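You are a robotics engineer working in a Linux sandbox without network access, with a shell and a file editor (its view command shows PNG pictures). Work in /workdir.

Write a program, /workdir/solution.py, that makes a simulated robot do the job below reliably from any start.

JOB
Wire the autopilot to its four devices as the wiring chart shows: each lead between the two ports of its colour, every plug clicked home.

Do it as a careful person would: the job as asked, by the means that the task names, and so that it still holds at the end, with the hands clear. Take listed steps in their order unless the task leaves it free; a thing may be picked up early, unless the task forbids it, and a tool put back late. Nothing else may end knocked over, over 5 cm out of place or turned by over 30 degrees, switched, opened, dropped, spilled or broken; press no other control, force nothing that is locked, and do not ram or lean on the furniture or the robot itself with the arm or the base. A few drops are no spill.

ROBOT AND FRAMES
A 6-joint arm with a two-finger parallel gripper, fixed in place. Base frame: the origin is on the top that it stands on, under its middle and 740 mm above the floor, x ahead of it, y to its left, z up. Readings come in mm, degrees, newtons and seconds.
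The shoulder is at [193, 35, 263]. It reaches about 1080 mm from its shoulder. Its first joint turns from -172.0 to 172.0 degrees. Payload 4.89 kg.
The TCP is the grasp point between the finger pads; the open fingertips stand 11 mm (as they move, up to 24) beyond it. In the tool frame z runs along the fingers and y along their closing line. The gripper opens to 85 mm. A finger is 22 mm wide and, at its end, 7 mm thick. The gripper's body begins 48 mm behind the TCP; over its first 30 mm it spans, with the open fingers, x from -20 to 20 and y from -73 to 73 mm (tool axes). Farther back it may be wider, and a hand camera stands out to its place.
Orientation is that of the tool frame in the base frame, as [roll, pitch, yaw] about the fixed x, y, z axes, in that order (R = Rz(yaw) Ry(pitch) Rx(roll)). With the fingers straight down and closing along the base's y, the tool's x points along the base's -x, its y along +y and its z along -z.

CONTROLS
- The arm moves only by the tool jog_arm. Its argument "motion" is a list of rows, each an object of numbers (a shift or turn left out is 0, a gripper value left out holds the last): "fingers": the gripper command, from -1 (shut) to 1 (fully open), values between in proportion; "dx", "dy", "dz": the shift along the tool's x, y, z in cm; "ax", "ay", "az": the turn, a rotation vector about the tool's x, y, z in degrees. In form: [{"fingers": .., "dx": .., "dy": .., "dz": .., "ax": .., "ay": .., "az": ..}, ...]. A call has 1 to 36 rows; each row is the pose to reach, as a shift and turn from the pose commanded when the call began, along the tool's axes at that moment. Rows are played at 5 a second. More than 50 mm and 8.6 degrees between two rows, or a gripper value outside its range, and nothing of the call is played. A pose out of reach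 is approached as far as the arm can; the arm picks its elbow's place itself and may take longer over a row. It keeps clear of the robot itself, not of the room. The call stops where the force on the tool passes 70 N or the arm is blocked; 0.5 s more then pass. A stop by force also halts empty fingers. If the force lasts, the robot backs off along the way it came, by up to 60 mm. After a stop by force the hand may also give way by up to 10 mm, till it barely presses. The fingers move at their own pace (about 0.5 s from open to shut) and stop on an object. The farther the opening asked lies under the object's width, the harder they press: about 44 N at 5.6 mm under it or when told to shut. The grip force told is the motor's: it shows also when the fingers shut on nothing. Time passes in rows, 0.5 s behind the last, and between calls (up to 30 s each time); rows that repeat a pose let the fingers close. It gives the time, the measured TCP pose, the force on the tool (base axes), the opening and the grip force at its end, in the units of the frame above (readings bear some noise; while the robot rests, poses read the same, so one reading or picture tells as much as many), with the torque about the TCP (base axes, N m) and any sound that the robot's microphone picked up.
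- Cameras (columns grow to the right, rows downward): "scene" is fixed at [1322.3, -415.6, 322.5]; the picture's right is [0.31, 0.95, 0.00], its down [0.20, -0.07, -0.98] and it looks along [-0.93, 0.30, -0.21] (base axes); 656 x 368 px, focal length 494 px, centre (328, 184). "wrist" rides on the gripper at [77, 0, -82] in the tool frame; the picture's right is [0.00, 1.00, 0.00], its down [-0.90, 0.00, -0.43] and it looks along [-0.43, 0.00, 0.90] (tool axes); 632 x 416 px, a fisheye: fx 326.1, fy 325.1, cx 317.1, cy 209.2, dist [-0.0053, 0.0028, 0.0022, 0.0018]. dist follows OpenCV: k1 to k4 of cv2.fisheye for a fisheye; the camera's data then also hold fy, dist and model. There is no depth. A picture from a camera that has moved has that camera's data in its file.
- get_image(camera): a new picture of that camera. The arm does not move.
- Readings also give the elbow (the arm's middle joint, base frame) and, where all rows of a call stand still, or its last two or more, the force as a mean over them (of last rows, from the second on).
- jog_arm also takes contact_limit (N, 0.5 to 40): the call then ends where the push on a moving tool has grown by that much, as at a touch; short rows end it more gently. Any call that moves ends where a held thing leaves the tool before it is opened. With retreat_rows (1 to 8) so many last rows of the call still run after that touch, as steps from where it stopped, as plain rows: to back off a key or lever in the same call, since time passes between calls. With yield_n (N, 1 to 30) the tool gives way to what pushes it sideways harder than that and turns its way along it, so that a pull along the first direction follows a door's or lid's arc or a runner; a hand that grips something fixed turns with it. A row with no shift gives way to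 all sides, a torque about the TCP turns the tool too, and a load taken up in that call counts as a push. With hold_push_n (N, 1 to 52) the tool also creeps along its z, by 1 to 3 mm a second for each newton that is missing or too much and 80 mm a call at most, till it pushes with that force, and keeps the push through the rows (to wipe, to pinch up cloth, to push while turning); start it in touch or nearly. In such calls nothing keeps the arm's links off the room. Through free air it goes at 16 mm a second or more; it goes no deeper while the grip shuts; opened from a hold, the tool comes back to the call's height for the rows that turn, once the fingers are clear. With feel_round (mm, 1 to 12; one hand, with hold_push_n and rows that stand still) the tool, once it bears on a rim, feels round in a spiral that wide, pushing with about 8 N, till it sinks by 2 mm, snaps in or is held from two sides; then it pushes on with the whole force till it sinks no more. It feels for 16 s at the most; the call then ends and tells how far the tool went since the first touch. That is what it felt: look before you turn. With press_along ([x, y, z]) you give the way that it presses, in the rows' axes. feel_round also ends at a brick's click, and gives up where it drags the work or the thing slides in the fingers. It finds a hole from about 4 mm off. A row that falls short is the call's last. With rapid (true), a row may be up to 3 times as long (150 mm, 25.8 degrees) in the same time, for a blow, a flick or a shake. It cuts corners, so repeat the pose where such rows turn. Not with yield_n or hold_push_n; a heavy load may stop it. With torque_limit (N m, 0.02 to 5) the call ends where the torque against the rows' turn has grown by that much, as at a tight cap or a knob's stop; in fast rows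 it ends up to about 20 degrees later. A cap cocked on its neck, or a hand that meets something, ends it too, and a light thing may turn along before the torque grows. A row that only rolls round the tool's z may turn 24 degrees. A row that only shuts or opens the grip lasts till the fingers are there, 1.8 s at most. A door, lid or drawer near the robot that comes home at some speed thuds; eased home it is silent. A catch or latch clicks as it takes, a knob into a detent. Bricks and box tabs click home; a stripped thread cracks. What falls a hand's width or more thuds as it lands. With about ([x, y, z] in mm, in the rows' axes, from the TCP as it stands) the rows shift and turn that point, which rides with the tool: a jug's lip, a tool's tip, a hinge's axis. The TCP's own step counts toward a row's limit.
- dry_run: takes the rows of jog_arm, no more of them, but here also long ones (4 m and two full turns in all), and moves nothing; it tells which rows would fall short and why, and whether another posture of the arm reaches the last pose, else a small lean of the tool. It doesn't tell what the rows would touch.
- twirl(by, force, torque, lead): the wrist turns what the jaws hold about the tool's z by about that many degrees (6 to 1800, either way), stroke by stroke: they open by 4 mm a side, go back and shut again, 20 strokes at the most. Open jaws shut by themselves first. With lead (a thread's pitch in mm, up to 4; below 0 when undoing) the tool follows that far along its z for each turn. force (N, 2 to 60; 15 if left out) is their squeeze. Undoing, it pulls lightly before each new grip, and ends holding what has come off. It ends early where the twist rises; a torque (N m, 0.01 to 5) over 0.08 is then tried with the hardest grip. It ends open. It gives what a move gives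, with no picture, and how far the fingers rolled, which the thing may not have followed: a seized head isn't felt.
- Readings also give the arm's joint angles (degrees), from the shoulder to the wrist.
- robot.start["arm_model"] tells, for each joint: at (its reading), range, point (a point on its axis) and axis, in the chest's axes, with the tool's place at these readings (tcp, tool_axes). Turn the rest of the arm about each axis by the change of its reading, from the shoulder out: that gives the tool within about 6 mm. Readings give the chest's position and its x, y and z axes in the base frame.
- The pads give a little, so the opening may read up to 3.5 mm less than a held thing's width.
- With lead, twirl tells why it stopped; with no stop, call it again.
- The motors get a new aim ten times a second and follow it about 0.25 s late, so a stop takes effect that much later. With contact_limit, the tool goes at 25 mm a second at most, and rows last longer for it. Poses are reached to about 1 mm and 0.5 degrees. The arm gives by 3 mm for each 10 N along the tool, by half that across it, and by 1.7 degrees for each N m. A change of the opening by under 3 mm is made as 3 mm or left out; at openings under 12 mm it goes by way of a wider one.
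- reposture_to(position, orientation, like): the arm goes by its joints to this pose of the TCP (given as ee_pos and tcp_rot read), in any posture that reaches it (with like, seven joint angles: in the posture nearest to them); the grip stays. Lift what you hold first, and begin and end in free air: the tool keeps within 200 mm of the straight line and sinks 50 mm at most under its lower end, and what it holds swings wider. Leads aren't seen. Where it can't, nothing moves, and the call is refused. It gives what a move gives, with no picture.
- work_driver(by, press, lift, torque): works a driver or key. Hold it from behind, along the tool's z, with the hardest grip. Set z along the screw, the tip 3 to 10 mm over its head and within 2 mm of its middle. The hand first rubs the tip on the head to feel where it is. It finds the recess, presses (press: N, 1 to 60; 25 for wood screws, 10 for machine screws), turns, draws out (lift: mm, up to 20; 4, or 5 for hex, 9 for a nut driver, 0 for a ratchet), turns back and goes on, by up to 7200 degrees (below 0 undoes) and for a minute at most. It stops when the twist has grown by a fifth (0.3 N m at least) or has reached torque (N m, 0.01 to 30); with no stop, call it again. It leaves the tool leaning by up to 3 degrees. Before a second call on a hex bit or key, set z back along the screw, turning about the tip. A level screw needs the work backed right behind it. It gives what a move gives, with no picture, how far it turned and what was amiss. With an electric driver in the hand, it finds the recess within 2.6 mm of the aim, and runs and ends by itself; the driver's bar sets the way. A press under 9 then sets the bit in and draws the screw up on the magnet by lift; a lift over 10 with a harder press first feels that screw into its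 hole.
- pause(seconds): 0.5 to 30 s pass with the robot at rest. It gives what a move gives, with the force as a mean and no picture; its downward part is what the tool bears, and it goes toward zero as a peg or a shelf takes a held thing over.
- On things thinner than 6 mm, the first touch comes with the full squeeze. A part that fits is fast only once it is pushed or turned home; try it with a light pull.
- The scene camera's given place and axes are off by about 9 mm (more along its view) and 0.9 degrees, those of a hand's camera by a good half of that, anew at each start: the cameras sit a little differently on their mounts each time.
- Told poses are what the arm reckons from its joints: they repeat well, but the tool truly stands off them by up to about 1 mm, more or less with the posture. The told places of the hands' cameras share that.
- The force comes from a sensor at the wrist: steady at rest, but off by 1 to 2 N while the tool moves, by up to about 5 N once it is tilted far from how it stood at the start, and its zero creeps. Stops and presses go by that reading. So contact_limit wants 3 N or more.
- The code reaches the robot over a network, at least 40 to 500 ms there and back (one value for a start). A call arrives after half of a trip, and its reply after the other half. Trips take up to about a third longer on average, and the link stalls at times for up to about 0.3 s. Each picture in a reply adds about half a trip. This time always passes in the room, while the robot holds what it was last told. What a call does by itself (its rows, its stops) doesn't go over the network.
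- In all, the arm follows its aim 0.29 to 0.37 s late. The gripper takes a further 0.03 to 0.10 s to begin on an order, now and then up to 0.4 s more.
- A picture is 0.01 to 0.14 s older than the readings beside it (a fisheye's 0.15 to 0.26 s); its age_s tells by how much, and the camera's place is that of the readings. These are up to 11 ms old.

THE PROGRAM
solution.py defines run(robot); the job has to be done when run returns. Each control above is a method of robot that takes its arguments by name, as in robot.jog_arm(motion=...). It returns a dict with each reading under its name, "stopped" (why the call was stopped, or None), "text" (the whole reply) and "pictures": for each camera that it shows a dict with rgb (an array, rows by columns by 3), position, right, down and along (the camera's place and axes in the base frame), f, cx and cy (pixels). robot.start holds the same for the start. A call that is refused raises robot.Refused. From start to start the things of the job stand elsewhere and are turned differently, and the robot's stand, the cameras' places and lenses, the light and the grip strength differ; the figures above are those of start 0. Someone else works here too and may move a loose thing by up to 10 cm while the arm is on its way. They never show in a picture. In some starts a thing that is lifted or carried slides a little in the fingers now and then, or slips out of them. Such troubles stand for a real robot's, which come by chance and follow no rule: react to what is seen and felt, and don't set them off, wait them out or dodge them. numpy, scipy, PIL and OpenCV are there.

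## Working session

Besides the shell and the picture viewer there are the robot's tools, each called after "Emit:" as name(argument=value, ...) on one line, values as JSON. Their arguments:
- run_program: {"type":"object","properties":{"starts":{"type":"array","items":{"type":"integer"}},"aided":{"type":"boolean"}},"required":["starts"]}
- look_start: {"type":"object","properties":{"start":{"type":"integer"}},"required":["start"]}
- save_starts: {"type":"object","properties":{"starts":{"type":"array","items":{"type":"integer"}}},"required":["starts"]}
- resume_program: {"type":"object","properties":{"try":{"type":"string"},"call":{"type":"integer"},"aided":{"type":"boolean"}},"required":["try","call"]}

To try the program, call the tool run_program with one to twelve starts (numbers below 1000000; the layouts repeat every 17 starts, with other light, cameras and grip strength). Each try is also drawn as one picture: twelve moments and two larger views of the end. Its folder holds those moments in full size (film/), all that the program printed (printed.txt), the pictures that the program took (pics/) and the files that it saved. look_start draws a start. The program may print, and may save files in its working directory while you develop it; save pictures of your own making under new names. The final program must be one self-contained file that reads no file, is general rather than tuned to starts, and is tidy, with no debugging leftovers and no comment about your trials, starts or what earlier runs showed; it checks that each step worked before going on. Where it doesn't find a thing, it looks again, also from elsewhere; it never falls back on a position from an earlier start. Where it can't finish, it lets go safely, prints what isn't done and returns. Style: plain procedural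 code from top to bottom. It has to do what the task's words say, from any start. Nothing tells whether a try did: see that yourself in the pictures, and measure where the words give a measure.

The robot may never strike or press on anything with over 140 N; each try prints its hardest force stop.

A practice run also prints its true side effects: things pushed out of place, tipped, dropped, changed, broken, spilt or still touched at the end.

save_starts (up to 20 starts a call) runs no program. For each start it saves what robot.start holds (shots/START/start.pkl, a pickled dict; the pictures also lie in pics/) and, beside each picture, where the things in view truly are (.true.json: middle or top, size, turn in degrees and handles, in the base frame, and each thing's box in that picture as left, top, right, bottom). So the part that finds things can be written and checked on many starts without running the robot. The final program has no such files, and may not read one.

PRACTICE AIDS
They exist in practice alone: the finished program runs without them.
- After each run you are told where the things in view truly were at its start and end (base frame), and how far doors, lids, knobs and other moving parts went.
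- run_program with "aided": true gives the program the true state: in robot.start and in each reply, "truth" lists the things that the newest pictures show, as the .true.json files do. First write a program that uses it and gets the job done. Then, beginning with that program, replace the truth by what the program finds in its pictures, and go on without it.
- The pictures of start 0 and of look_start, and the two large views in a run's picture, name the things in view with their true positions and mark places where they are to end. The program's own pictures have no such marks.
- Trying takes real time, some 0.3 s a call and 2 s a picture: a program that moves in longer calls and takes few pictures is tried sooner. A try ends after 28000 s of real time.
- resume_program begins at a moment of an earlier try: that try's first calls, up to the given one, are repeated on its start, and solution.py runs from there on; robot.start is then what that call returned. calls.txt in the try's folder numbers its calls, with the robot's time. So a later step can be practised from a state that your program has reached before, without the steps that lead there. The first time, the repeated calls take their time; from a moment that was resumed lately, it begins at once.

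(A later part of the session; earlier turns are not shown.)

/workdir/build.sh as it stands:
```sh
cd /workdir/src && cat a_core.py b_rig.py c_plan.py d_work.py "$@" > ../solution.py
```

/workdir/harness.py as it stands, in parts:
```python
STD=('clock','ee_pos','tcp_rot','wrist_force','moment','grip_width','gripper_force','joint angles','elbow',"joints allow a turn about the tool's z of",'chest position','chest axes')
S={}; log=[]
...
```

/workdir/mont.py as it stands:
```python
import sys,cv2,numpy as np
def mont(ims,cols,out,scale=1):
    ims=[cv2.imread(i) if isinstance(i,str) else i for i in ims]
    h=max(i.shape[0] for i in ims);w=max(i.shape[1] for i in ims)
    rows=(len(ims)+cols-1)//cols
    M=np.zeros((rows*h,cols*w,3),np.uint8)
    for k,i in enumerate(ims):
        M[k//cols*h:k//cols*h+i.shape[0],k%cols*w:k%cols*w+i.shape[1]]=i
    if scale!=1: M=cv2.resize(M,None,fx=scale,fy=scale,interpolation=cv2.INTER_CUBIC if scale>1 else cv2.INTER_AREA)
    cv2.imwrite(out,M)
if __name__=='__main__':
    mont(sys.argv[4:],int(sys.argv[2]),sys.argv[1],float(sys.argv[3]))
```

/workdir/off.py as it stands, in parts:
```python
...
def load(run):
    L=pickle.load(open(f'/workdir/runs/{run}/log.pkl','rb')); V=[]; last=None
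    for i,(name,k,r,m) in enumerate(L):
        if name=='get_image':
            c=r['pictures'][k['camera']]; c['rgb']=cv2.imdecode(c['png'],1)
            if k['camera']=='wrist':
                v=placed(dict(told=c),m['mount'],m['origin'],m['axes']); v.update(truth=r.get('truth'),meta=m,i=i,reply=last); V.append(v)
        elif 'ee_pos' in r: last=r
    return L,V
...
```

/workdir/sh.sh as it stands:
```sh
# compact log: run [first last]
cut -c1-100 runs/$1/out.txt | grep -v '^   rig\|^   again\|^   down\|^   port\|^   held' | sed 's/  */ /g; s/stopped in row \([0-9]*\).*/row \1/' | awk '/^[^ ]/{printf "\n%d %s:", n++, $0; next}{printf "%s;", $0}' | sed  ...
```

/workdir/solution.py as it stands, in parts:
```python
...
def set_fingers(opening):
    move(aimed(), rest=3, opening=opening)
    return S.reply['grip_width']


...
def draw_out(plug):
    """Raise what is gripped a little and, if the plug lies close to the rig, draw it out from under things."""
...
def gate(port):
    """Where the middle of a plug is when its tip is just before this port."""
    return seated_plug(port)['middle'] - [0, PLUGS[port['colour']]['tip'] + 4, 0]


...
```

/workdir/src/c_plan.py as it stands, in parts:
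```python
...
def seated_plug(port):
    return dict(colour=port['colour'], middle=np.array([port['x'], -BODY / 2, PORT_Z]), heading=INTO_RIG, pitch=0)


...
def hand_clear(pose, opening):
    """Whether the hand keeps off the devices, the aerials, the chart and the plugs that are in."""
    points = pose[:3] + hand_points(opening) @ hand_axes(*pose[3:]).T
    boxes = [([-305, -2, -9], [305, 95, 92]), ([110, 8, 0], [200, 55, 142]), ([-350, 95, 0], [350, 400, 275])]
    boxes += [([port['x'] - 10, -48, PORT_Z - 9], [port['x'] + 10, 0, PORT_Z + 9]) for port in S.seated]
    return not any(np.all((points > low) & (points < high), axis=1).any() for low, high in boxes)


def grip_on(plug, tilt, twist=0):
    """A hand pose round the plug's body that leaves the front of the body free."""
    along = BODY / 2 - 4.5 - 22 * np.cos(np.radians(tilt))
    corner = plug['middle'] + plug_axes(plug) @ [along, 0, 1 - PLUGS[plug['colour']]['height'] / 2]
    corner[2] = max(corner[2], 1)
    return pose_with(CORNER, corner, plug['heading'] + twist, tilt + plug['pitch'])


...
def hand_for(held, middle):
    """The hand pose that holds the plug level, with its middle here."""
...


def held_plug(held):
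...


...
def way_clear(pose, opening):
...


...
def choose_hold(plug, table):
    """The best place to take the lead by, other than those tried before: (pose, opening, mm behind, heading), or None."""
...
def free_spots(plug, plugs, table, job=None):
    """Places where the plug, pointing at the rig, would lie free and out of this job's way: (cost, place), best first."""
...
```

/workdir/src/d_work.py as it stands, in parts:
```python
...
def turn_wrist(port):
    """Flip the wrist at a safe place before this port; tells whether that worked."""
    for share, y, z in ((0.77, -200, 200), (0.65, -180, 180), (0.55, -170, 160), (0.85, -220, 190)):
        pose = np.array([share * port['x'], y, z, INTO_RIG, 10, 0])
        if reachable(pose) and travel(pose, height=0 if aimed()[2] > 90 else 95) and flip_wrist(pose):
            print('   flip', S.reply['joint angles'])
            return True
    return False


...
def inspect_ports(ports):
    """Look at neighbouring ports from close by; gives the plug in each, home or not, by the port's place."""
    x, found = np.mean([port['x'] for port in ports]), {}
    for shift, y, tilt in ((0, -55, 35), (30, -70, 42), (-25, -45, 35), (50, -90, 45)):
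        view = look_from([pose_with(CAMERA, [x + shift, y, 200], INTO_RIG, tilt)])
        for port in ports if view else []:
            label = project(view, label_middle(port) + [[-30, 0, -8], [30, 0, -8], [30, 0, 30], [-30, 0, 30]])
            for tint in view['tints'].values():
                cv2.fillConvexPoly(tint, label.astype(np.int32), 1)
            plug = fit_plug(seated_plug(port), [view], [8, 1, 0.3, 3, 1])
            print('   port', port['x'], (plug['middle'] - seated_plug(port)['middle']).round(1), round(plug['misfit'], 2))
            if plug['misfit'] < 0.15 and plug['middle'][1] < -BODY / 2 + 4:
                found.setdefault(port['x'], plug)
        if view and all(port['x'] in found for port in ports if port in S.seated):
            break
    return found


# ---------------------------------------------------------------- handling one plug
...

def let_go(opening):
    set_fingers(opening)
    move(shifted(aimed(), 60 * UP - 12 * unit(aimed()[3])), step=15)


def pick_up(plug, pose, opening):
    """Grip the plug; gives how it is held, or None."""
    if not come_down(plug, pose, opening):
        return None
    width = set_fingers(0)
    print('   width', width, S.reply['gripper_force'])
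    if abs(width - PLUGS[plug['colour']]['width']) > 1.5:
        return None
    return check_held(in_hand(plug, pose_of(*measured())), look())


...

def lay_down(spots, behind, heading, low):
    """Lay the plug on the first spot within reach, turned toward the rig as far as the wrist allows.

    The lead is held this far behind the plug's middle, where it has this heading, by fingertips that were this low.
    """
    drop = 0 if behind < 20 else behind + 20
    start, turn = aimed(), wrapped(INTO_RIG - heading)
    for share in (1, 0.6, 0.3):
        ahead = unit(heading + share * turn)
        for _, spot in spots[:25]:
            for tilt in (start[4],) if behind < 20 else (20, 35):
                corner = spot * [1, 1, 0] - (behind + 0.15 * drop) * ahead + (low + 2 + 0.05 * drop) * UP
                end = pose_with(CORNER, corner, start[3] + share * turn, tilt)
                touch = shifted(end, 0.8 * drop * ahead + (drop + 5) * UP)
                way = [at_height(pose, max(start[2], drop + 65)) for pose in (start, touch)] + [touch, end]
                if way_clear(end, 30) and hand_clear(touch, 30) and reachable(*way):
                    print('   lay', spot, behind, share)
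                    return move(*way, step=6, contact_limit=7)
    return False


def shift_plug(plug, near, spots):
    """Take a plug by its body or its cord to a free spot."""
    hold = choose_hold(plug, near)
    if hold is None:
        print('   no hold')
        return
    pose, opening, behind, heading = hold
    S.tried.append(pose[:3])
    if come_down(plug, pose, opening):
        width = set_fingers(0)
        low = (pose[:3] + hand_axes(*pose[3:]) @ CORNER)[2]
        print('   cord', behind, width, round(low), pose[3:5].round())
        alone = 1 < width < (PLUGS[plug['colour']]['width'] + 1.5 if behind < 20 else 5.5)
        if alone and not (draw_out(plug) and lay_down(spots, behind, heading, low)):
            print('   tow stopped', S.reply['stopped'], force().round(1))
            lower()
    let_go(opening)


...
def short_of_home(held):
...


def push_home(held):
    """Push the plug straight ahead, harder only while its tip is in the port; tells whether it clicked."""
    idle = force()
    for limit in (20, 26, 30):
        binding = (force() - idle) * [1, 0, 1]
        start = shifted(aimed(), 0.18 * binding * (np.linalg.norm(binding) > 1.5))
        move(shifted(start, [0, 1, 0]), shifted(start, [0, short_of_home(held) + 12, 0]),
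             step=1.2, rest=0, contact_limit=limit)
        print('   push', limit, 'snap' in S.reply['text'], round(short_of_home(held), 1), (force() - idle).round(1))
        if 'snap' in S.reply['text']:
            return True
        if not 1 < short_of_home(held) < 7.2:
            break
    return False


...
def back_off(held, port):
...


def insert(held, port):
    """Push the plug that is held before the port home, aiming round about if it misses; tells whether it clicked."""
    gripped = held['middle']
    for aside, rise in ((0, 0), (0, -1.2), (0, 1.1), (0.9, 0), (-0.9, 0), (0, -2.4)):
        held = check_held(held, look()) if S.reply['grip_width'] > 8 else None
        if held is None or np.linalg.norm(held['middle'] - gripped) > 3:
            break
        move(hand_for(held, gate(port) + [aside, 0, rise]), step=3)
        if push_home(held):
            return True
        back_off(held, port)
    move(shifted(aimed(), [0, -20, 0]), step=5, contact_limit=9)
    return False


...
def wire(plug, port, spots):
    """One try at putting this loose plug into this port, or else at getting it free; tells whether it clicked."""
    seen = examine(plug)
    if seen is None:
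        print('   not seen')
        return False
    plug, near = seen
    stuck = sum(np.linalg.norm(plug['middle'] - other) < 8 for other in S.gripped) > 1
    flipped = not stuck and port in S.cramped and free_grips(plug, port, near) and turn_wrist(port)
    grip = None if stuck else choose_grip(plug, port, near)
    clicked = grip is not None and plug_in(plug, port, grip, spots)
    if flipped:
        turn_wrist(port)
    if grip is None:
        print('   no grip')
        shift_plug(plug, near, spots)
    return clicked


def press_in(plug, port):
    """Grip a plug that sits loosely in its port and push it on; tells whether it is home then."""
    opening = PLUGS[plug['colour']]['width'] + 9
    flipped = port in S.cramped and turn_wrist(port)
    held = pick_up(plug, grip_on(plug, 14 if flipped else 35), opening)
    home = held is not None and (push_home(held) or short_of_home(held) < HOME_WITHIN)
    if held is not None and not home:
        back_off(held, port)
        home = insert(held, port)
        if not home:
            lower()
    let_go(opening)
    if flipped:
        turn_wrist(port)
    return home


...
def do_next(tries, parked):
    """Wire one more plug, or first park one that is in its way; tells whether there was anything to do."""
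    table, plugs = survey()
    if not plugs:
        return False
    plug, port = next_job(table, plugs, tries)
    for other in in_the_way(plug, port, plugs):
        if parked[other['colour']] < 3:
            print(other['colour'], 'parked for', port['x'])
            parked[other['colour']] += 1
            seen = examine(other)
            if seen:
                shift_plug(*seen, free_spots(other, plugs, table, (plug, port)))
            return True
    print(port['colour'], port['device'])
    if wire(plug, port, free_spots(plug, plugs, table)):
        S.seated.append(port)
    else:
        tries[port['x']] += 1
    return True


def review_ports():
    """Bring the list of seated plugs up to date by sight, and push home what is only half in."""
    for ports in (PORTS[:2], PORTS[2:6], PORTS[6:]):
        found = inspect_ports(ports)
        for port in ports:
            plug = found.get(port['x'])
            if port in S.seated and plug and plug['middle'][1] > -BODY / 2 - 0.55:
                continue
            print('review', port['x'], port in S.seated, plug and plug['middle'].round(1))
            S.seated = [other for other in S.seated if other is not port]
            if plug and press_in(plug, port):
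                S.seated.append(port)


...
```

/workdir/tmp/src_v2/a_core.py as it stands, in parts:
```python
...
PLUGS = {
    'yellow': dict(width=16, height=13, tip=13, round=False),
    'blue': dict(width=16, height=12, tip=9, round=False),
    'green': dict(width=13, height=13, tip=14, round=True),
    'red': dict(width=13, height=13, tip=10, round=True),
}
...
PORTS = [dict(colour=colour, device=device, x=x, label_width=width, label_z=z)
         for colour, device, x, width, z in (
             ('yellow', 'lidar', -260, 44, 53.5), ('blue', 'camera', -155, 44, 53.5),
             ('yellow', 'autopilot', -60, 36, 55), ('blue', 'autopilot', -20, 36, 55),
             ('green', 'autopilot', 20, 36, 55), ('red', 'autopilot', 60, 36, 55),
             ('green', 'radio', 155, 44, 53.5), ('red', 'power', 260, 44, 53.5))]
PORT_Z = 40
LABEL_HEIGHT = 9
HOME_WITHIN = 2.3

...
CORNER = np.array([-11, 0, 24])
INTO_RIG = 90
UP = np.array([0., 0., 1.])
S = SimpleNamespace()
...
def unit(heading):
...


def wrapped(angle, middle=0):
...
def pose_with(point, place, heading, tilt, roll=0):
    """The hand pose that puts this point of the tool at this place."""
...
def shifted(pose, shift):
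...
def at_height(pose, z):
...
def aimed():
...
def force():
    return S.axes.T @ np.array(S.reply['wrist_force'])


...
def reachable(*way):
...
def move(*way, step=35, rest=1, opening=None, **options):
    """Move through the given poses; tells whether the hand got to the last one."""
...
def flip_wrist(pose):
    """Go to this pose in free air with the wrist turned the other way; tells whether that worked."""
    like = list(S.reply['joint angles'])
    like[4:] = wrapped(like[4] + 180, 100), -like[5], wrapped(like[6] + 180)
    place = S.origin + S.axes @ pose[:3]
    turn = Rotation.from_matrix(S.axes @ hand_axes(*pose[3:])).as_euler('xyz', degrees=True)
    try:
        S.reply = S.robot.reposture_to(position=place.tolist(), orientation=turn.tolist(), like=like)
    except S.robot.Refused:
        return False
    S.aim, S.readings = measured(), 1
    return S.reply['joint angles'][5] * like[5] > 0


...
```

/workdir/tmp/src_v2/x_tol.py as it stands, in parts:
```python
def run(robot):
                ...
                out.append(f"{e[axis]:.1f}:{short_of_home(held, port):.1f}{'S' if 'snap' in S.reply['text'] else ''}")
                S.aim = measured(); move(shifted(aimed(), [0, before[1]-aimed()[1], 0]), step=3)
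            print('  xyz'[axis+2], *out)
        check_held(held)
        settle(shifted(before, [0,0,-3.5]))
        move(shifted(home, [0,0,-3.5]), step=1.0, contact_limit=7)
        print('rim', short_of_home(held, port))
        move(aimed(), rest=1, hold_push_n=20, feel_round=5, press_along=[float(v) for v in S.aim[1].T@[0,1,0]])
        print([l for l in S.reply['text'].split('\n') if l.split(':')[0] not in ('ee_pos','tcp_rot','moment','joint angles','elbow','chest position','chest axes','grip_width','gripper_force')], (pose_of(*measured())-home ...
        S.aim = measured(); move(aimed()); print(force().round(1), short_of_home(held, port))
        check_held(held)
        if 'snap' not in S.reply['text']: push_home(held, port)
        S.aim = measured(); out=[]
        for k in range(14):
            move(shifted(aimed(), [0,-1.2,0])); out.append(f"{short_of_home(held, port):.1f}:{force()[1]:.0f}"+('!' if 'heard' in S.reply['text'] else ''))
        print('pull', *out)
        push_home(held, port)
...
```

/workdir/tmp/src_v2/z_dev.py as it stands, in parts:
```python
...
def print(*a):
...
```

View /workdir/tmp/a.png

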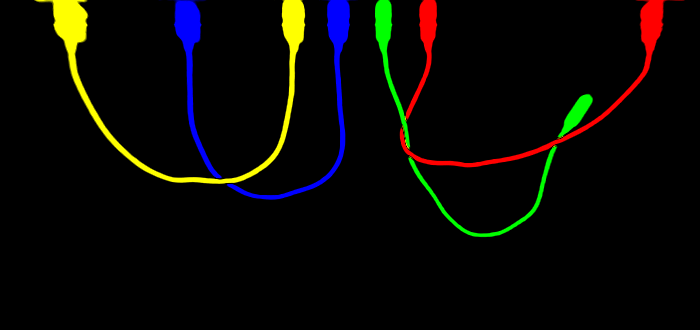

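```bash
cd /workdir; cat > ed.py <<'E'
import re
A='src/a_core.py'; B='src/b_rig.py'; C='src/c_plan.py'; D='src/d_work.py'
def sub(path, old, new, count=1):
    s=open(path).read()
    assert s.count(old)>=1, old
    open(path,'w').write(s.replace(old,new,count))
def replace_def(path, name, new):
    s=open(path).read()
    m=re.search(r'^def '+name+r'\(.*?(?=^\n\n(?:def |# -)|\Z)', s, re.S|re.M)
    assert m, name
    open(path,'w').write(s[:m.start()]+new.strip('\n')+'\n'+s[m.end():])
E
python - <<'E'
from ed import *
replace_def(D,'lay_down','''
def lay_down(spots, behind, heading, low):
    """Lay the plug on the first spot within reach, turned toward the rig as far as the wrist allows.

    The lead is held this far behind the plug's middle, where it has this heading, by fingertips that were this low.
    """
    drop = 0 if behind < 20 else behind + 20
    start, turn = aimed(), wrapped(INTO_RIG - heading)
    for share in (1, 0.6, 0.3):
        ahead = unit(heading + share * turn)
        for _, spot in spots[:25]:
            for lean in (0, 20):
                corner = spot * [1, 1, 0] - (behind + 0.15 * drop) * ahead + (low + 2 + 0.05 * drop + lean / 3) * UP
                end = pose_with(CORNER, corner, start[3] + share * turn, start[4] + lean)
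                touch = shifted(end, 0.8 * drop * ahead + (drop + 5) * UP)
                way = [at_height(pose, max(start[2], drop + 90)) for pose in (start, touch)] + [touch, end]
                if way_clear(end, 30) and hand_clear(touch, 30) and reachable(*way):
                    print('   lay', spot, behind, share, lean)
                    move(*way, step=6, contact_limit=7)
                    return np.linalg.norm(aimed()[:3] - end[:3]) < 12
    return False
''')
replace_def(D,'push_home','''
def push_home(held):
    """Push the plug straight ahead, harder only while its tip is part way in the port; tells whether it clicked."""
    idle, clicked = force(), False
    for limit in (20, 30, 38):
        binding = (force() - idle) * [1, 0, 1]
        start = shifted(aimed(), 0.18 * binding * (np.linalg.norm(binding) > 1.5))
        move(shifted(start, [0, 1, 0]), shifted(start, [0, short_of_home(held) + limit / 2, 0]),
             step=1.2, rest=0, contact_limit=limit)
        print('   push', limit, 'snap' in S.reply['text'], round(short_of_home(held), 1), (force() - idle).round(1))
        clicked |= 'snap' in S.reply['text']
        if not 1 < short_of_home(held) < PLUGS[held['colour']]['tip'] - 1.8:
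            break
    return clicked
''')
sub(D,"short_of_home(held) + limit / 2, 0]","short_of_home(held) + 0.6 * limit, 0]")
replace_def(D,'press_in','''
def press_in(plug, port):
    """Grip a plug that sits loosely or askew in its port, set it straight and push it on."""
    opening = PLUGS[plug['colour']]['width'] + 9
    flipped = port in S.cramped and turn_wrist(port)
    held = pick_up(plug, grip_on(plug, 14 if flipped else 35), opening)
    if held is not None:
        move(hand_for(held, [port['x'], held_plug(held)['middle'][1], PORT_Z]), step=1)
        if not push_home(held) and short_of_home(held) > HOME_WITHIN:
            back_off(held, port)
            if not insert(held, port):
                lower()
    let_go(opening)
    if flipped:
        turn_wrist(port)
''')
replace_def(D,'review_ports','''
def gap(plug, port):
    """How far a plug in this port is from sitting home and straight."""
    aside, ahead, _ = plug['middle'] - seated_plug(port)['middle']
    return max(0.5 - ahead, abs(aside) - 0.5)


def review_ports():
    """Push home what has been tugged out a little, and bring the list of seated plugs up to date by sight."""
    for ports in (PORTS[:2], PORTS[2:6], PORTS[6:]):
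        found = inspect_ports(ports)
        for _ in range(2):
            slack = [(plug, port) for plug, port in found if gap(plug, port) > 1]
            for plug, port in slack:
                print('review', port['x'], port in S.seated, plug['middle'].round(1))
                press_in(plug, port)
            found = inspect_ports(ports) if slack else found
        S.seated = ([port for port in S.seated if port not in ports]
                    + [port for plug, port in found if gap(plug, port) < HOME_WITHIN])
    print('review', len(S.seated))
''')
sub(D,"gives the plug in each, home or not, by the port's place.","gives (plug, port) for each that holds a plug, home or not.")
sub(D,"found.setdefault(port['x'], plug)","found.setdefault(port['x'], (plug, port))")
sub(D,"""            break
    return found
""","""            break
    return list(found.values())
""")
sub(A,"HOME_WITHIN = 2.3","HOME_WITHIN = 2")
sub(D,'''    """Take a plug by its body or its cord to a free spot."""
    hold = choose_hold(plug, near)
    if hold is None:
        print('   no hold')
        return
''','''    """Take a plug by its body or its cord to a free spot; tells whether there was a place to take it by."""
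    hold = choose_hold(plug, near)
    if hold is None:
        print('   no hold')
        return False
''')
sub(D,'''            lower()
    let_go(opening)


def lower''','''            lower()
    let_go(opening)
    return True


def lower''')
sub(D,'''            if seen:
                shift_plug(*seen, free_spots(other, plugs, table, (plug, port)))
''','''            if not (seen and shift_plug(*seen, free_spots(other, plugs, table, (plug, port)))):
                tries[port['x']] += 1
''')
E
sh build.sh z_dev.py; python -c "import ast;ast.parse(open('solution.py').read())"
```

```text
(no output)
```

Emit:
run_program(starts=[55,63,64,65,66,67,68,70,71,72])

```text
start 55: the program ran to its end; ended at 577 s after 469 calls; force stops 0; side effects: none; picture: runs/027_start55/film.png
truly, at the start (base frame, mm): yellow lead middle [339.0, -436.0, 3.0]; yellow plug middle [370.0, -331.0, 7.0], turned -32.0 degrees; yellow plug middle [421.0, -363.0, 7.0], turned -32.0 degrees; blue lead middle [171.0, -263.0, 3.0]; blue plug middle [242.0, -182.0, 6.0], turned -57.0 degrees; blue plug middle [275.0, -232.0, 6.0], turned -57.0 degrees; green lead middle [476.0, -585.0, 4.0]; green plug middle [531.0, -489.0, 7.0], turned -47.0 degrees; green plug middle [573.0, -533.0, 7.0], turned -46.0 degrees; red lead middle [403.0, -560.0, 4.0]; red plug middle [421.0, -454.0, 7.0], turned -26.0 degrees; red plug middle [475.0, -480.0, 7.0], turned -26.0 degrees; wiring chart middle [520.0, -105.0, 133.0], turned -43.0 degrees
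truly, at the end (base frame, mm): yellow lead middle [245.0, -294.0, 22.0]; yellow plug middle [242.0, -154.0, 40.0], turned -45.0 degrees; yellow plug middle [383.0, -295.0, 40.0], turned -45.0 degrees; blue lead middle [292.0, -348.0, 19.0]; blue plug middle [315.0, -230.0, 40.0], turned -45.0 degrees; blue plug middle [411.0, -325.0, 40.0], turned -45.0 degrees; green lead middle [415.0, -472.0, 20.0]; green plug middle [441.0, -351.0, 40.0], turned -45.0 degrees; green plug middle [536.0, -447.0, 40.0], turned -45.0 degrees; red lead middle [467.0, -515.0, 19.0]; red plug middle [467.0, -381.0, 40.0], turned -45.0 degrees; red plug middle [608.0, -523.0, 40.0], turned -47.0 degrees; wiring chart middle [520.0, -105.0, 133.0], turned -43.0 degrees
review 8
DONE 8 574.7 [1, 0, 0, 0, 0, 0, 0, 0] [1, 1, 1, 0] 1

start 63: the program ran to its end; ended at 611 s after 309 calls; force stops 0; side effects: none; picture: runs/027_start63/film.png
truly, at the start (base frame, mm): yellow lead middle [529.0, -266.0, 3.0]; yellow plug middle [470.0, -173.0, 7.0], turned 17.0 degrees; yellow plug middle [528.0, -156.0, 7.0], turned 17.0 degrees; blue lead middle [319.0, -208.0, 3.0]; blue plug middle [256.0, -120.0, 6.0], turned 19.0 degrees; blue plug middle [313.0, -100.0, 6.0], turned 20.0 degrees; green lead middle [781.0, -229.0, 3.0]; green plug middle [780.0, -118.0, 7.0], turned -15.0 degrees; green plug middle [838.0, -134.0, 7.0], turned -15.0 degrees; red lead middle [630.0, -216.0, 3.0]; red plug middle [615.0, -109.0, 7.0], turned -8.0 degrees; red plug middle [675.0, -117.0, 7.0], turned -8.0 degrees; wiring chart middle [459.0, 248.0, 133.0], turned -7.0 degrees
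truly, at the end (base frame, mm): yellow lead middle [382.0, -135.0, 22.0]; yellow plug middle [280.0, -37.0, 40.0], turned 0.0 degrees; yellow plug middle [480.0, -38.0, 40.0], turned 0.0 degrees; blue lead middle [452.0, -140.0, 19.0]; blue plug middle [385.0, -40.0, 40.0], turned 0.0 degrees; blue plug middle [520.0, -39.0, 40.0], turned 0.0 degrees; green lead middle [627.0, -140.0, 20.0]; green plug middle [560.0, -37.0, 40.0], turned 0.0 degrees; green plug middle [695.0, -37.0, 40.0], turned 0.0 degrees; red lead middle [699.0, -134.0, 21.0]; red plug middle [600.0, -39.0, 40.0], turned 0.0 degrees; red plug middle [800.0, -39.0, 40.0], turned 0.0 degrees
review 8
DONE 8 608.3 [0, 0, 0, 0, 0, 0, 0, 0] [2, 0, 0, 1] 0

start 64: the program ran to its end; ended at 609 s after 291 calls; force stops 0; side effects: none; picture: runs/027_start64/film.png
truly, at the start (base frame, mm): yellow lead middle [517.0, -225.0, 3.0]; yellow plug middle [500.0, -117.0, 7.0], turned -7.0 degrees; yellow plug middle [560.0, -125.0, 7.0], turned -7.0 degrees; blue lead middle [249.0, -249.0, 3.0]; blue plug middle [279.0, -145.0, 6.0], turned -33.0 degrees; blue plug middle [330.0, -178.0, 6.0], turned -33.0 degrees; green lead middle [737.0, -244.0, 4.0]; green plug middle [748.0, -135.0, 6.0], turned -18.0 degrees; green plug middle [803.0, -155.0, 7.0], turned -22.0 degrees; red lead middle [653.0, -227.0, 4.0]; red plug middle [632.0, -116.0, 7.0], turned -2.0 degrees; red plug middle [696.0, -130.0, 7.0], turned -9.0 degrees; wiring chart middle [490.0, 174.0, 133.0], turned 5.0 degrees
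truly, at the end (base frame, mm): yellow lead middle [382.0, -185.0, 22.0]; yellow plug middle [280.0, -87.0, 40.0], turned 0.0 degrees; yellow plug middle [480.0, -88.0, 40.0], turned 0.0 degrees; blue lead middle [452.0, -190.0, 19.0]; blue plug middle [385.0, -89.0, 40.0], turned 0.0 degrees; blue plug middle [520.0, -89.0, 40.0], turned 0.0 degrees; green lead middle [626.0, -190.0, 20.0]; green plug middle [560.0, -87.0, 40.0], turned 0.0 degrees; green plug middle [695.0, -87.0, 40.0], turned 0.0 degrees; red lead middle [700.0, -183.0, 20.0]; red plug middle [600.0, -89.0, 40.0], turned 0.0 degrees; red plug middle [800.0, -89.0, 41.0], turned 0.0 degrees; wiring chart middle [490.0, 174.0, 133.0], turned 5.0 degrees
review 8
DONE 8 606.2 [0, 0, 0, 0, 0, 0, 0, 0] [1, 0, 1, 0] 0

start 65: the program ran to its end; ended at 504 s after 292 calls; force stops 0; side effects: none; picture: runs/027_start65/film.png
truly, at the start (base frame, mm): yellow lead middle [522.0, -255.0, 3.0]; yellow plug middle [451.0, -170.0, 7.0], turned 24.0 degrees; yellow plug middle [506.0, -146.0, 7.0], turned 24.0 degrees; blue lead middle [283.0, -263.0, 3.0]; blue plug middle [316.0, -160.0, 6.0], turned -34.0 degrees; blue plug middle [366.0, -194.0, 6.0], turned -34.0 degrees; green lead middle [833.0, -277.0, 3.0]; green plug middle [787.0, -177.0, 7.0], turned 9.0 degrees; green plug middle [846.0, -168.0, 7.0], turned 9.0 degrees; red lead middle [681.0, -205.0, 3.0]; red plug middle [646.0, -102.0, 7.0], turned 3.0 degrees; red plug middle [706.0, -100.0, 7.0], turned 3.0 degrees
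truly, at the end (base frame, mm): yellow lead middle [382.0, -185.0, 22.0]; yellow plug middle [280.0, -88.0, 40.0], turned 0.0 degrees; yellow plug middle [480.0, -87.0, 40.0], turned 0.0 degrees; blue lead middle [452.0, -190.0, 20.0]; blue plug middle [385.0, -89.0, 40.0], turned 0.0 degrees; blue plug middle [520.0, -89.0, 40.0], turned 0.0 degrees; green lead middle [625.0, -190.0, 19.0]; green plug middle [560.0, -87.0, 40.0], turned 0.0 degrees; green plug middle [695.0, -87.0, 40.0], turned 0.0 degrees; red lead middle [701.0, -184.0, 22.0]; red plug middle [600.0, -89.0, 40.0], turned 0.0 degrees; red plug middle [800.0, -89.0, 40.0], turned 0.0 degrees; wiring chart middle [581.0, 219.0, 133.0], turned -1.0 degrees
review 8
DONE 8 501.8 [0, 0, 0, 0, 0, 0, 0, 0] [1, 0, 1, 0] 0

start 66: the program ran to its end; ended at 521 s after 291 calls; force stops 0; side effects: none; picture: runs/027_start66/film.png
truly, at the start (base frame, mm): yellow lead middle [507.0, -236.0, 4.0]; yellow plug middle [464.0, -129.0, 7.0], turned 11.0 degrees; yellow plug middle [537.0, -132.0, 7.0], turned 1.0 degrees; blue lead middle [269.0, -326.0, 3.0]; blue plug middle [287.0, -220.0, 6.0], turned -26.0 degrees; blue plug middle [341.0, -246.0, 6.0], turned -26.0 degrees; green lead middle [784.0, -240.0, 3.0]; green plug middle [751.0, -135.0, 7.0], turned 2.0 degrees; green plug middle [811.0, -133.0, 7.0], turned 2.0 degrees; red lead middle [596.0, -215.0, 3.0]; red plug middle [627.0, -111.0, 7.0], turned -33.0 degrees; red plug middle [677.0, -144.0, 7.0], turned -33.0 degrees; wiring chart middle [558.0, 149.0, 133.0], turned -19.0 degrees
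truly, at the end (base frame, mm): yellow lead middle [382.0, -185.0, 21.0]; yellow plug middle [280.0, -88.0, 39.0], turned 0.0 degrees; yellow plug middle [480.0, -88.0, 40.0], turned 0.0 degrees; blue lead middle [452.0, -190.0, 19.0]; blue plug middle [385.0, -89.0, 40.0], turned 0.0 degrees; blue plug middle [520.0, -89.0, 40.0], turned 0.0 degrees; green lead middle [629.0, -190.0, 20.0]; green plug middle [560.0, -87.0, 40.0], turned 0.0 degrees; green plug middle [695.0, -87.0, 40.0], turned 0.0 degrees; red lead middle [699.0, -185.0, 23.0]; red plug middle [600.0, -89.0, 40.0], turned 0.0 degrees; red plug middle [800.0, -89.0, 40.0], turned -1.0 degrees; wiring chart middle [558.0, 149.0, 133.0], turned -19.0 degrees
review 8
DONE 8 518.4 [0, 0, 0, 0, 0, 0, 0, 0] [1, 0, 0, 1] 0

start 67: the program ran to its end; ended at 535 s after 292 calls; force stops 0; side effects: none; picture: runs/027_start67/film.png
truly, at the start (base frame, mm): yellow lead middle [398.0, -224.0, 3.0]; yellow plug middle [324.0, -142.0, 7.0], turned 26.0 degrees; yellow plug middle [378.0, -116.0, 7.0], turned 26.0 degrees; blue lead middle [222.0, -212.0, 3.0]; blue plug middle [168.0, -119.0, 6.0], turned 14.0 degrees; blue plug middle [226.0, -104.0, 6.0], turned 14.0 degrees; green lead middle [682.0, -212.0, 3.0]; green plug middle [700.0, -104.0, 7.0], turned -25.0 degrees; green plug middle [755.0, -129.0, 7.0], turned -25.0 degrees; red lead middle [552.0, -243.0, 3.0]; red plug middle [575.0, -137.0, 7.0], turned -28.0 degrees; red plug middle [628.0, -166.0, 7.0], turned -28.0 degrees; wiring chart middle [496.0, 164.0, 133.0], turned 5.0 degrees
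truly, at the end (base frame, mm): yellow lead middle [332.0, -185.0, 22.0]; yellow plug middle [230.0, -88.0, 40.0], turned 0.0 degrees; yellow plug middle [430.0, -87.0, 40.0], turned 0.0 degrees; blue lead middle [402.0, -190.0, 19.0]; blue plug middle [335.0, -89.0, 40.0], turned 0.0 degrees; blue plug middle [470.0, -89.0, 40.0], turned 0.0 degrees; green lead middle [576.0, -190.0, 20.0]; green plug middle [510.0, -87.0, 40.0], turned 0.0 degrees; green plug middle [645.0, -87.0, 40.0], turned 0.0 degrees; red lead middle [648.0, -184.0, 22.0]; red plug middle [550.0, -89.0, 40.0], turned 0.0 degrees; red plug middle [750.0, -89.0, 40.0], turned -1.0 degrees; wiring chart middle [496.0, 164.0, 133.0], turned 5.0 degrees
review 8
DONE 8 532.8 [0, 0, 0, 0, 0, 0, 0, 0] [1, 0, 0, 1] 0

start 68: the program ran to its end; ended at 662 s after 309 calls; force stops 0; side effects: none; picture: runs/027_start68/film.png
truly, at the start (base frame, mm): yellow lead middle [534.0, -171.0, 3.0]; yellow plug middle [495.0, -69.0, 7.0], turned 5.0 degrees; yellow plug middle [555.0, -63.0, 7.0], turned 4.0 degrees; blue lead middle [286.0, -183.0, 3.0]; blue plug middle [313.0, -79.0, 6.0], turned -31.0 degrees; blue plug middle [364.0, -109.0, 6.0], turned -31.0 degrees; green lead middle [784.0, -212.0, 3.0]; green plug middle [703.0, -137.0, 7.0], turned 31.0 degrees; green plug middle [754.0, -105.0, 7.0], turned 31.0 degrees; red lead middle [608.0, -254.0, 3.0]; red plug middle [531.0, -177.0, 7.0], turned 28.0 degrees; red plug middle [592.0, -142.0, 7.0], turned 23.0 degrees
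truly, at the end (base frame, mm): yellow lead middle [396.0, -132.0, 24.0]; yellow plug middle [280.0, -38.0, 40.0], turned 0.0 degrees; yellow plug middle [480.0, -37.0, 40.0], turned 0.0 degrees; blue lead middle [427.0, -136.0, 21.0]; blue plug middle [385.0, -40.0, 40.0], turned 0.0 degrees; blue plug middle [520.0, -39.0, 40.0], turned 0.0 degrees; green lead middle [628.0, -140.0, 20.0]; green plug middle [560.0, -37.0, 40.0], turned 0.0 degrees; green plug middle [695.0, -37.0, 40.0], turned 0.0 degrees; red lead middle [700.0, -133.0, 19.0]; red plug middle [600.0, -39.0, 40.0], turned 0.0 degrees; red plug middle [800.0, -39.0, 40.0], turned 0.0 degrees; wiring chart middle [509.0, 248.0, 133.0], turned -4.0 degrees
review 8
DONE 8 659.0 [0, 0, 0, 0, 0, 0, 0, 0] [0, 1, 1, 1] 0

start 70: the program ran to its end; ended at 559 s after 324 calls; force stops 0; side effects: none; picture: runs/027_start70/film.png
truly, at the start (base frame, mm): yellow lead middle [338.0, -432.0, 3.0]; yellow plug middle [382.0, -332.0, 7.0], turned -39.0 degrees; yellow plug middle [428.0, -370.0, 7.0], turned -39.0 degrees; blue lead middle [120.0, -367.0, 3.0]; blue plug middle [169.0, -271.0, 6.0], turned -43.0 degrees; blue plug middle [213.0, -312.0, 6.0], turned -43.0 degrees; green lead middle [461.0, -609.0, 4.0]; green plug middle [534.0, -515.0, 7.0], turned -49.0 degrees; green plug middle [548.0, -566.0, 7.0], turned -45.0 degrees; red lead middle [425.0, -566.0, 4.0]; red plug middle [429.0, -459.0, 7.0], turned -19.0 degrees; red plug middle [487.0, -476.0, 7.0], turned -16.0 degrees
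truly, at the end (base frame, mm): yellow lead middle [245.0, -294.0, 22.0]; yellow plug middle [242.0, -154.0, 40.0], turned -45.0 degrees; yellow plug middle [384.0, -295.0, 40.0], turned -45.0 degrees; blue lead middle [292.0, -348.0, 20.0]; blue plug middle [315.0, -229.0, 40.0], turned -45.0 degrees; blue plug middle [411.0, -325.0, 40.0], turned -45.0 degrees; green lead middle [436.0, -486.0, 22.0]; green plug middle [441.0, -351.0, 40.0], turned -45.0 degrees; green plug middle [536.0, -447.0, 40.0], turned -45.0 degrees; red lead middle [464.0, -513.0, 25.0]; red plug middle [467.0, -381.0, 40.0], turned -45.0 degrees; red plug middle [608.0, -523.0, 40.0], turned -46.0 degrees; wiring chart middle [529.0, -139.0, 133.0], turned -36.0 degrees
review 8
DONE 8 556.4 [0, 0, 0, 0, 0, 0, 1, 0] [1, 0, 1, 0] 1

start 71: the program ran to its end; ended at 585 s after 289 calls; force stops 0; side effects: none; picture: runs/027_start71/film.png
truly, at the start (base frame, mm): yellow lead middle [487.0, -250.0, 3.0]; yellow plug middle [434.0, -156.0, 7.0], turned 13.0 degrees; yellow plug middle [492.0, -138.0, 7.0], turned 12.0 degrees; blue lead middle [299.0, -255.0, 3.0]; blue plug middle [271.0, -151.0, 6.0], turned -1.0 degrees; blue plug middle [331.0, -151.0, 6.0], turned -1.0 degrees; green lead middle [794.0, -242.0, 3.0]; green plug middle [755.0, -139.0, 7.0], turned 5.0 degrees; green plug middle [814.0, -133.0, 7.0], turned 5.0 degrees; red lead middle [558.0, -253.0, 5.0]; red plug middle [546.0, -149.0, 6.0], turned -10.0 degrees; red plug middle [604.0, -153.0, 7.0], turned -8.0 degrees; wiring chart middle [667.0, 202.0, 133.0], turned -6.0 degrees
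truly, at the end (base frame, mm): yellow lead middle [381.0, -135.0, 22.0]; yellow plug middle [280.0, -38.0, 40.0], turned 0.0 degrees; yellow plug middle [480.0, -38.0, 40.0], turned 0.0 degrees; blue lead middle [451.0, -140.0, 19.0]; blue plug middle [385.0, -39.0, 40.0], turned 0.0 degrees; blue plug middle [520.0, -39.0, 40.0], turned 0.0 degrees; green lead middle [653.0, -136.0, 21.0]; green plug middle [560.0, -37.0, 40.0], turned 0.0 degrees; green plug middle [695.0, -37.0, 40.0], turned 0.0 degrees; red lead middle [684.0, -132.0, 25.0]; red plug middle [600.0, -39.0, 40.0], turned 0.0 degrees; red plug middle [800.0, -39.0, 40.0], turned -1.0 degrees; wiring chart middle [667.0, 202.0, 133.0], turned -6.0 degrees
review 8
DONE 8 582.1 [0, 0, 0, 0, 0, 0, 0, 0] [1, 0, 1, 0] 0

start 72: the program ran to its end; ended at 540 s after 468 calls; force stops 0; side effects: none; picture: runs/027_start72/film.png
truly, at the start (base frame, mm): yellow lead middle [339.0, -436.0, 3.0]; yellow plug middle [370.0, -331.0, 7.0], turned -32.0 degrees; yellow plug middle [421.0, -363.0, 7.0], turned -32.0 degrees; blue lead middle [171.0, -263.0, 3.0]; blue plug middle [242.0, -182.0, 6.0], turned -57.0 degrees; blue plug middle [275.0, -232.0, 6.0], turned -57.0 degrees; green lead middle [476.0, -585.0, 4.0]; green plug middle [531.0, -489.0, 7.0], turned -47.0 degrees; green plug middle [573.0, -533.0, 7.0], turned -46.0 degrees; red lead middle [403.0, -560.0, 4.0]; red plug middle [421.0, -454.0, 7.0], turned -26.0 degrees; red plug middle [475.0, -480.0, 7.0], turned -26.0 degrees; wiring chart middle [520.0, -105.0, 133.0], turned -43.0 degrees
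truly, at the end (base frame, mm): yellow lead middle [245.0, -294.0, 22.0]; yellow plug middle [242.0, -154.0, 40.0], turned -45.0 degrees; yellow plug middle [384.0, -295.0, 40.0], turned -45.0 degrees; blue lead middle [292.0, -348.0, 20.0]; blue plug middle [315.0, -230.0, 40.0], turned -45.0 degrees; blue plug middle [411.0, -325.0, 40.0], turned -45.0 degrees; green lead middle [415.0, -471.0, 20.0]; green plug middle [441.0, -351.0, 40.0], turned -45.0 degrees; green plug middle [536.0, -447.0, 40.0], turned -45.0 degrees; red lead middle [469.0, -517.0, 19.0]; red plug middle [467.0, -381.0, 40.0], turned -44.0 degrees; red plug middle [608.0, -523.0, 40.0], turned -47.0 degrees; wiring chart middle [520.0, -105.0, 133.0], turned -43.0 degrees
review 8
DONE 8 537.9 [1, 0, 0, 0, 0, 0, 0, 0] [1, 1, 1, 0] 1
```

```bash
cd /workdir; cat > tmp/scan.py <<'E'
import sys; sys.path.insert(0,'/workdir')
from off import *
import re, collections
odd=collections.Counter()
for run in sorted(sum([glob.glob(f'runs/{a}*') for a in sys.argv[1:]],[])):
    if not os.path.exists(run+'/log.pkl'): continue
    L=pickle.load(open(run+'/log.pkl','rb')); notes=[]
    for i,(name,k,r,m) in enumerate(L):
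        if name in('jog_arm','reposture_to'):
            for l in r['text'].split('\n'):
                if l.split(':')[0] in ('clock','ee_pos','tcp_rot','wrist_force','moment','grip_width','gripper_force','joint angles','elbow','chest position','chest axes') or l.startswith('joints allow') or not l.strip(): continue
                key=re.sub(r'[-\d.]+','#',l)[:90]+' @'+m['stack'][-2]
                odd[key]+=1
    out=open(run+'/out.txt').read().split('\n'); flipped=False
    for l in out:
        n=[float(x) for x in re.findall(r'-?\d+\.?\d*(?:e[-+]\d+)?',l)]
        if l.startswith('   flip'): flipped=not flipped
        if l.startswith('   again') and (np.hypot(n[0],n[1])>3 or n[3]>0.2): notes.append(l.strip()[:40])
        if l.startswith('   held') and (abs(n[0])>1.5+1.5*flipped or abs(n[1])>1 or n[3]>0.1): notes.append(l.strip())
        if 'not seen' in l or 'stopped' in l: notes.append(l.strip()[:30])
    if notes: print(run[5:],notes[:6])
for k,v in sorted(odd.items()): print(v,k)
E
python tmp/scan.py 019 024 025 027 | cut -c1-260
```

```text
019_start18 ['held [-0.   -1.01] [0.2  0.05 0.86]', 'held [ 0.6  -1.25] [-0.17  0.03  0.32]', 'held [ 0.3  -1.07] [-0.05  0.01 -0.04]', 'held [-0.11 -1.37] [0.12 0.01 0.04]', 'held [-0.25 -1.02] [-0.11  0.04  0.83]', 'held [ 0.48 -1.51] [ 0.46  0.01 -0.1 ]']
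019_start19 ['tow stopped stopped in row 1: ']
019_start20 ['held [-0.61 -1.1 ] [0.09 0.01 0.28]', 'held [ 0.19 -1.07] [-0.3   0.03  0.58]']
019_start21 ['tow stopped stopped in row 36:']
019_start27 ['tow stopped stopped in row 36:', 'tow stopped stopped in row 24:']
019_start30 ['held [ 0.42 -1.15] [-0.89  0.07  0.45]']
019_start31 ['tow stopped stopped in row 35:']
019_start33 ['not seen', 'not seen', 'not seen', 'not seen', 'not seen', 'not seen']
024_start34 ['held [-0.1 -1.2] [-2.54  0.03 -0.79]', 'held [ 0.04 -1.16] [-0.11  0.05 -0.05]']
024_start35 ['held [1.51 0.89] [ 0.83  0.   -0.21]', 'held [ 0.12 -1.05] [ 0.69  0.   -0.13]']
024_start38 ['held [0.48 1.01] [-0.17  0.   -0.12]', 'held [-3.55  0.51] [-0.37  0.01 -0.3 ]']
024_start42 ['held [ 0.1  -1.23] [0.51 0.05 0.69]', 'held [-0.24 -1.06] [0.26 0.04 0.66]', 'held [-0.34 -1.17] [-0.14  0.05  0.49]', 'held [ 0.45 -1.16] [0.38 0.04 0.56]', 'held [-0.24 -1.32] [-0.51  0.02  0.09]', 'held [-0.03 -1.24] [-0.22  0.   -0.08]']
024_start43 ['held [ 0.14 -1.18] [-0.47  0.   -0.11]', 'held [-0.18 -1.1 ] [-0.02  0.03  0.15]', 'held [ 0.03 -1.07] [0.56 0.06 0.81]', 'held [ 0.04 -1.22] [0.35 0.06 0.87]']
025_start52 ['held [ 0.06 -1.18] [-0.09  0.02 -0.05]', 'held [0.22 1.27] [0.41 0.04 0.49]']
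025_start54 ['carry stopped stopped in row 8']
025_start55 ['held [-3.38  0.22] [-0.91  0.03 -0.13]']
025_start56 ['held [ 0.03 -1.49] [-0.49  0.03  0.59]', 'held [-0.02 -1.28] [-0.06  0.01  0.56]', 'held [ 0.28 -1.49] [0.2  0.01 0.06]', 'held [-0.12 -1.11] [-0.05  0.01  0.1 ]', 'held [ 0.23 -1.24] [-0.17  0.02  0.16]', 'held [-0.09 -1.45] [0.26 0.04 0.72]']
025_start58 ['held [-0.08 -1.35] [-0.16  0.02  0.27]', 'held [-0.35 -1.62] [-0.3   0.    0.31]', 'held [-0.09 -1.32] [-0.27  0.01  0.22]', 'held [ 0.38 -1.35] [-1.05  0.02 -0.01]', 'held [-0.21 -1.37] [0.13 0.06 0.88]']
025_start60 ['held [-0.19  1.05] [0.08 0.02 0.51]', 'held [-0.22  1.37] [-0.17  0.03  0.69]']
027_start55 ['held [-3.84  0.39] [-1.38  0.02 -0.25]']
027_start67 ['held [0.27 1.34] [0.72 0.06 0.61]']
027_start70 ['held [ 0.36 -1.11] [0.78 0.04 0.15]', 'held [ 0.15 -1.26] [0.39 0.04 0.24]']
027_start72 ['held [-2.85  0.76] [-0.82  0.01 -0.16]']
2 heard: pop @let_go
364 heard: snap @push_home
14 mean force: [#, #, #] @back_off
274 mean force: [#, #, #] @carry
112 mean force: [#, #, #] @find_leads
460 mean force: [#, #, #] @find_rig
5 mean force: [#, #, #] @lay_down
98 mean force: [#, #, #] @plug_in
1046 mean force: [#, #, #] @set_fingers
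2588 mean force: [#, #, #] @travel
1 stopped in row #: the force on the tool changed by as much as was asked; the commanded pos @come_down
1 stopped in row #: the force on the tool changed by as much as was asked; the commanded pos @draw_out
7 stopped in row #: the force on the tool changed by as much as was asked; the commanded pos @lay_down
386 stopped in row #: the force on the tool changed by as much as was asked; the commanded pos @push_home
1 stopped in row #: the held thing left the tool; the commanded pose is now the measured one @carry
```

```bash
cd /workdir; sh sh.sh 025_start54 | cut -c1-230 | grep -A2 'carry stopped'; cat > src/z_stress.py <<'E'

# ---- development: drop plugs on purpose
_carry = carry
_rng = None
_drops = [0]
def carry(held, port):
    global _rng
    if _rng is None:
        _rng = np.random.default_rng(int(abs(S.robot.start['ee_pos'][0] * 1000 + S.robot.start['ee_pos'][1] * 10)))
    if _drops[0] < 4 and _rng.random() < 0.45 and S.reply['joint angles'][5] > 0:
        _drops[0] += 1
        draw_out(held_plug(held))
        over = shifted(hand_for(held, gate(port)), [0, -14, 24])
        up = at_height(aimed(), over[2])
        for _ in range(20):
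            share = _rng.random()
            goal = up + share * (over - up)
            if _drops[0] % 2 == 0:
                goal[3] += _rng.uniform(-110, 150); goal[1] -= _rng.uniform(20, 70); goal[4] = 15; goal[5] = _rng.uniform(-30, 30)
            if hand_clear(goal, 40) and reachable(up, goal):
                break
        else:
            goal = up
        move(up, goal, step=8, contact_limit=9)
        set_fingers(30); set_fingers(0)
        print('   DROP', goal.round())
        return False
    return _carry(held, port)
E
sh build.sh z_stress.py z_dev.py; python -c "import ast;ast.parse(open('solution.py').read())"
```

```text
5 red autopilot: seen [ 24.8 -118.5 7.5] [155.91, 1.39, 0.0] 2; width 12.8 29.1; carry stopped row 8;
6 red autopilot: seen [ 32.7 -109.9 7.1] [164.46, 1.2, 0.0] 2; width 12.8 28.4; push 20 True -0.8 [ 1.2 -1.8 -0.7];
7 green autopilot: seen [106.2 -56.7 7.2] [100.76, 0.66, 0.0] 2; width 12.8 28.2; push 20 True -1.3 [-0.6 -1. -1.6];
```

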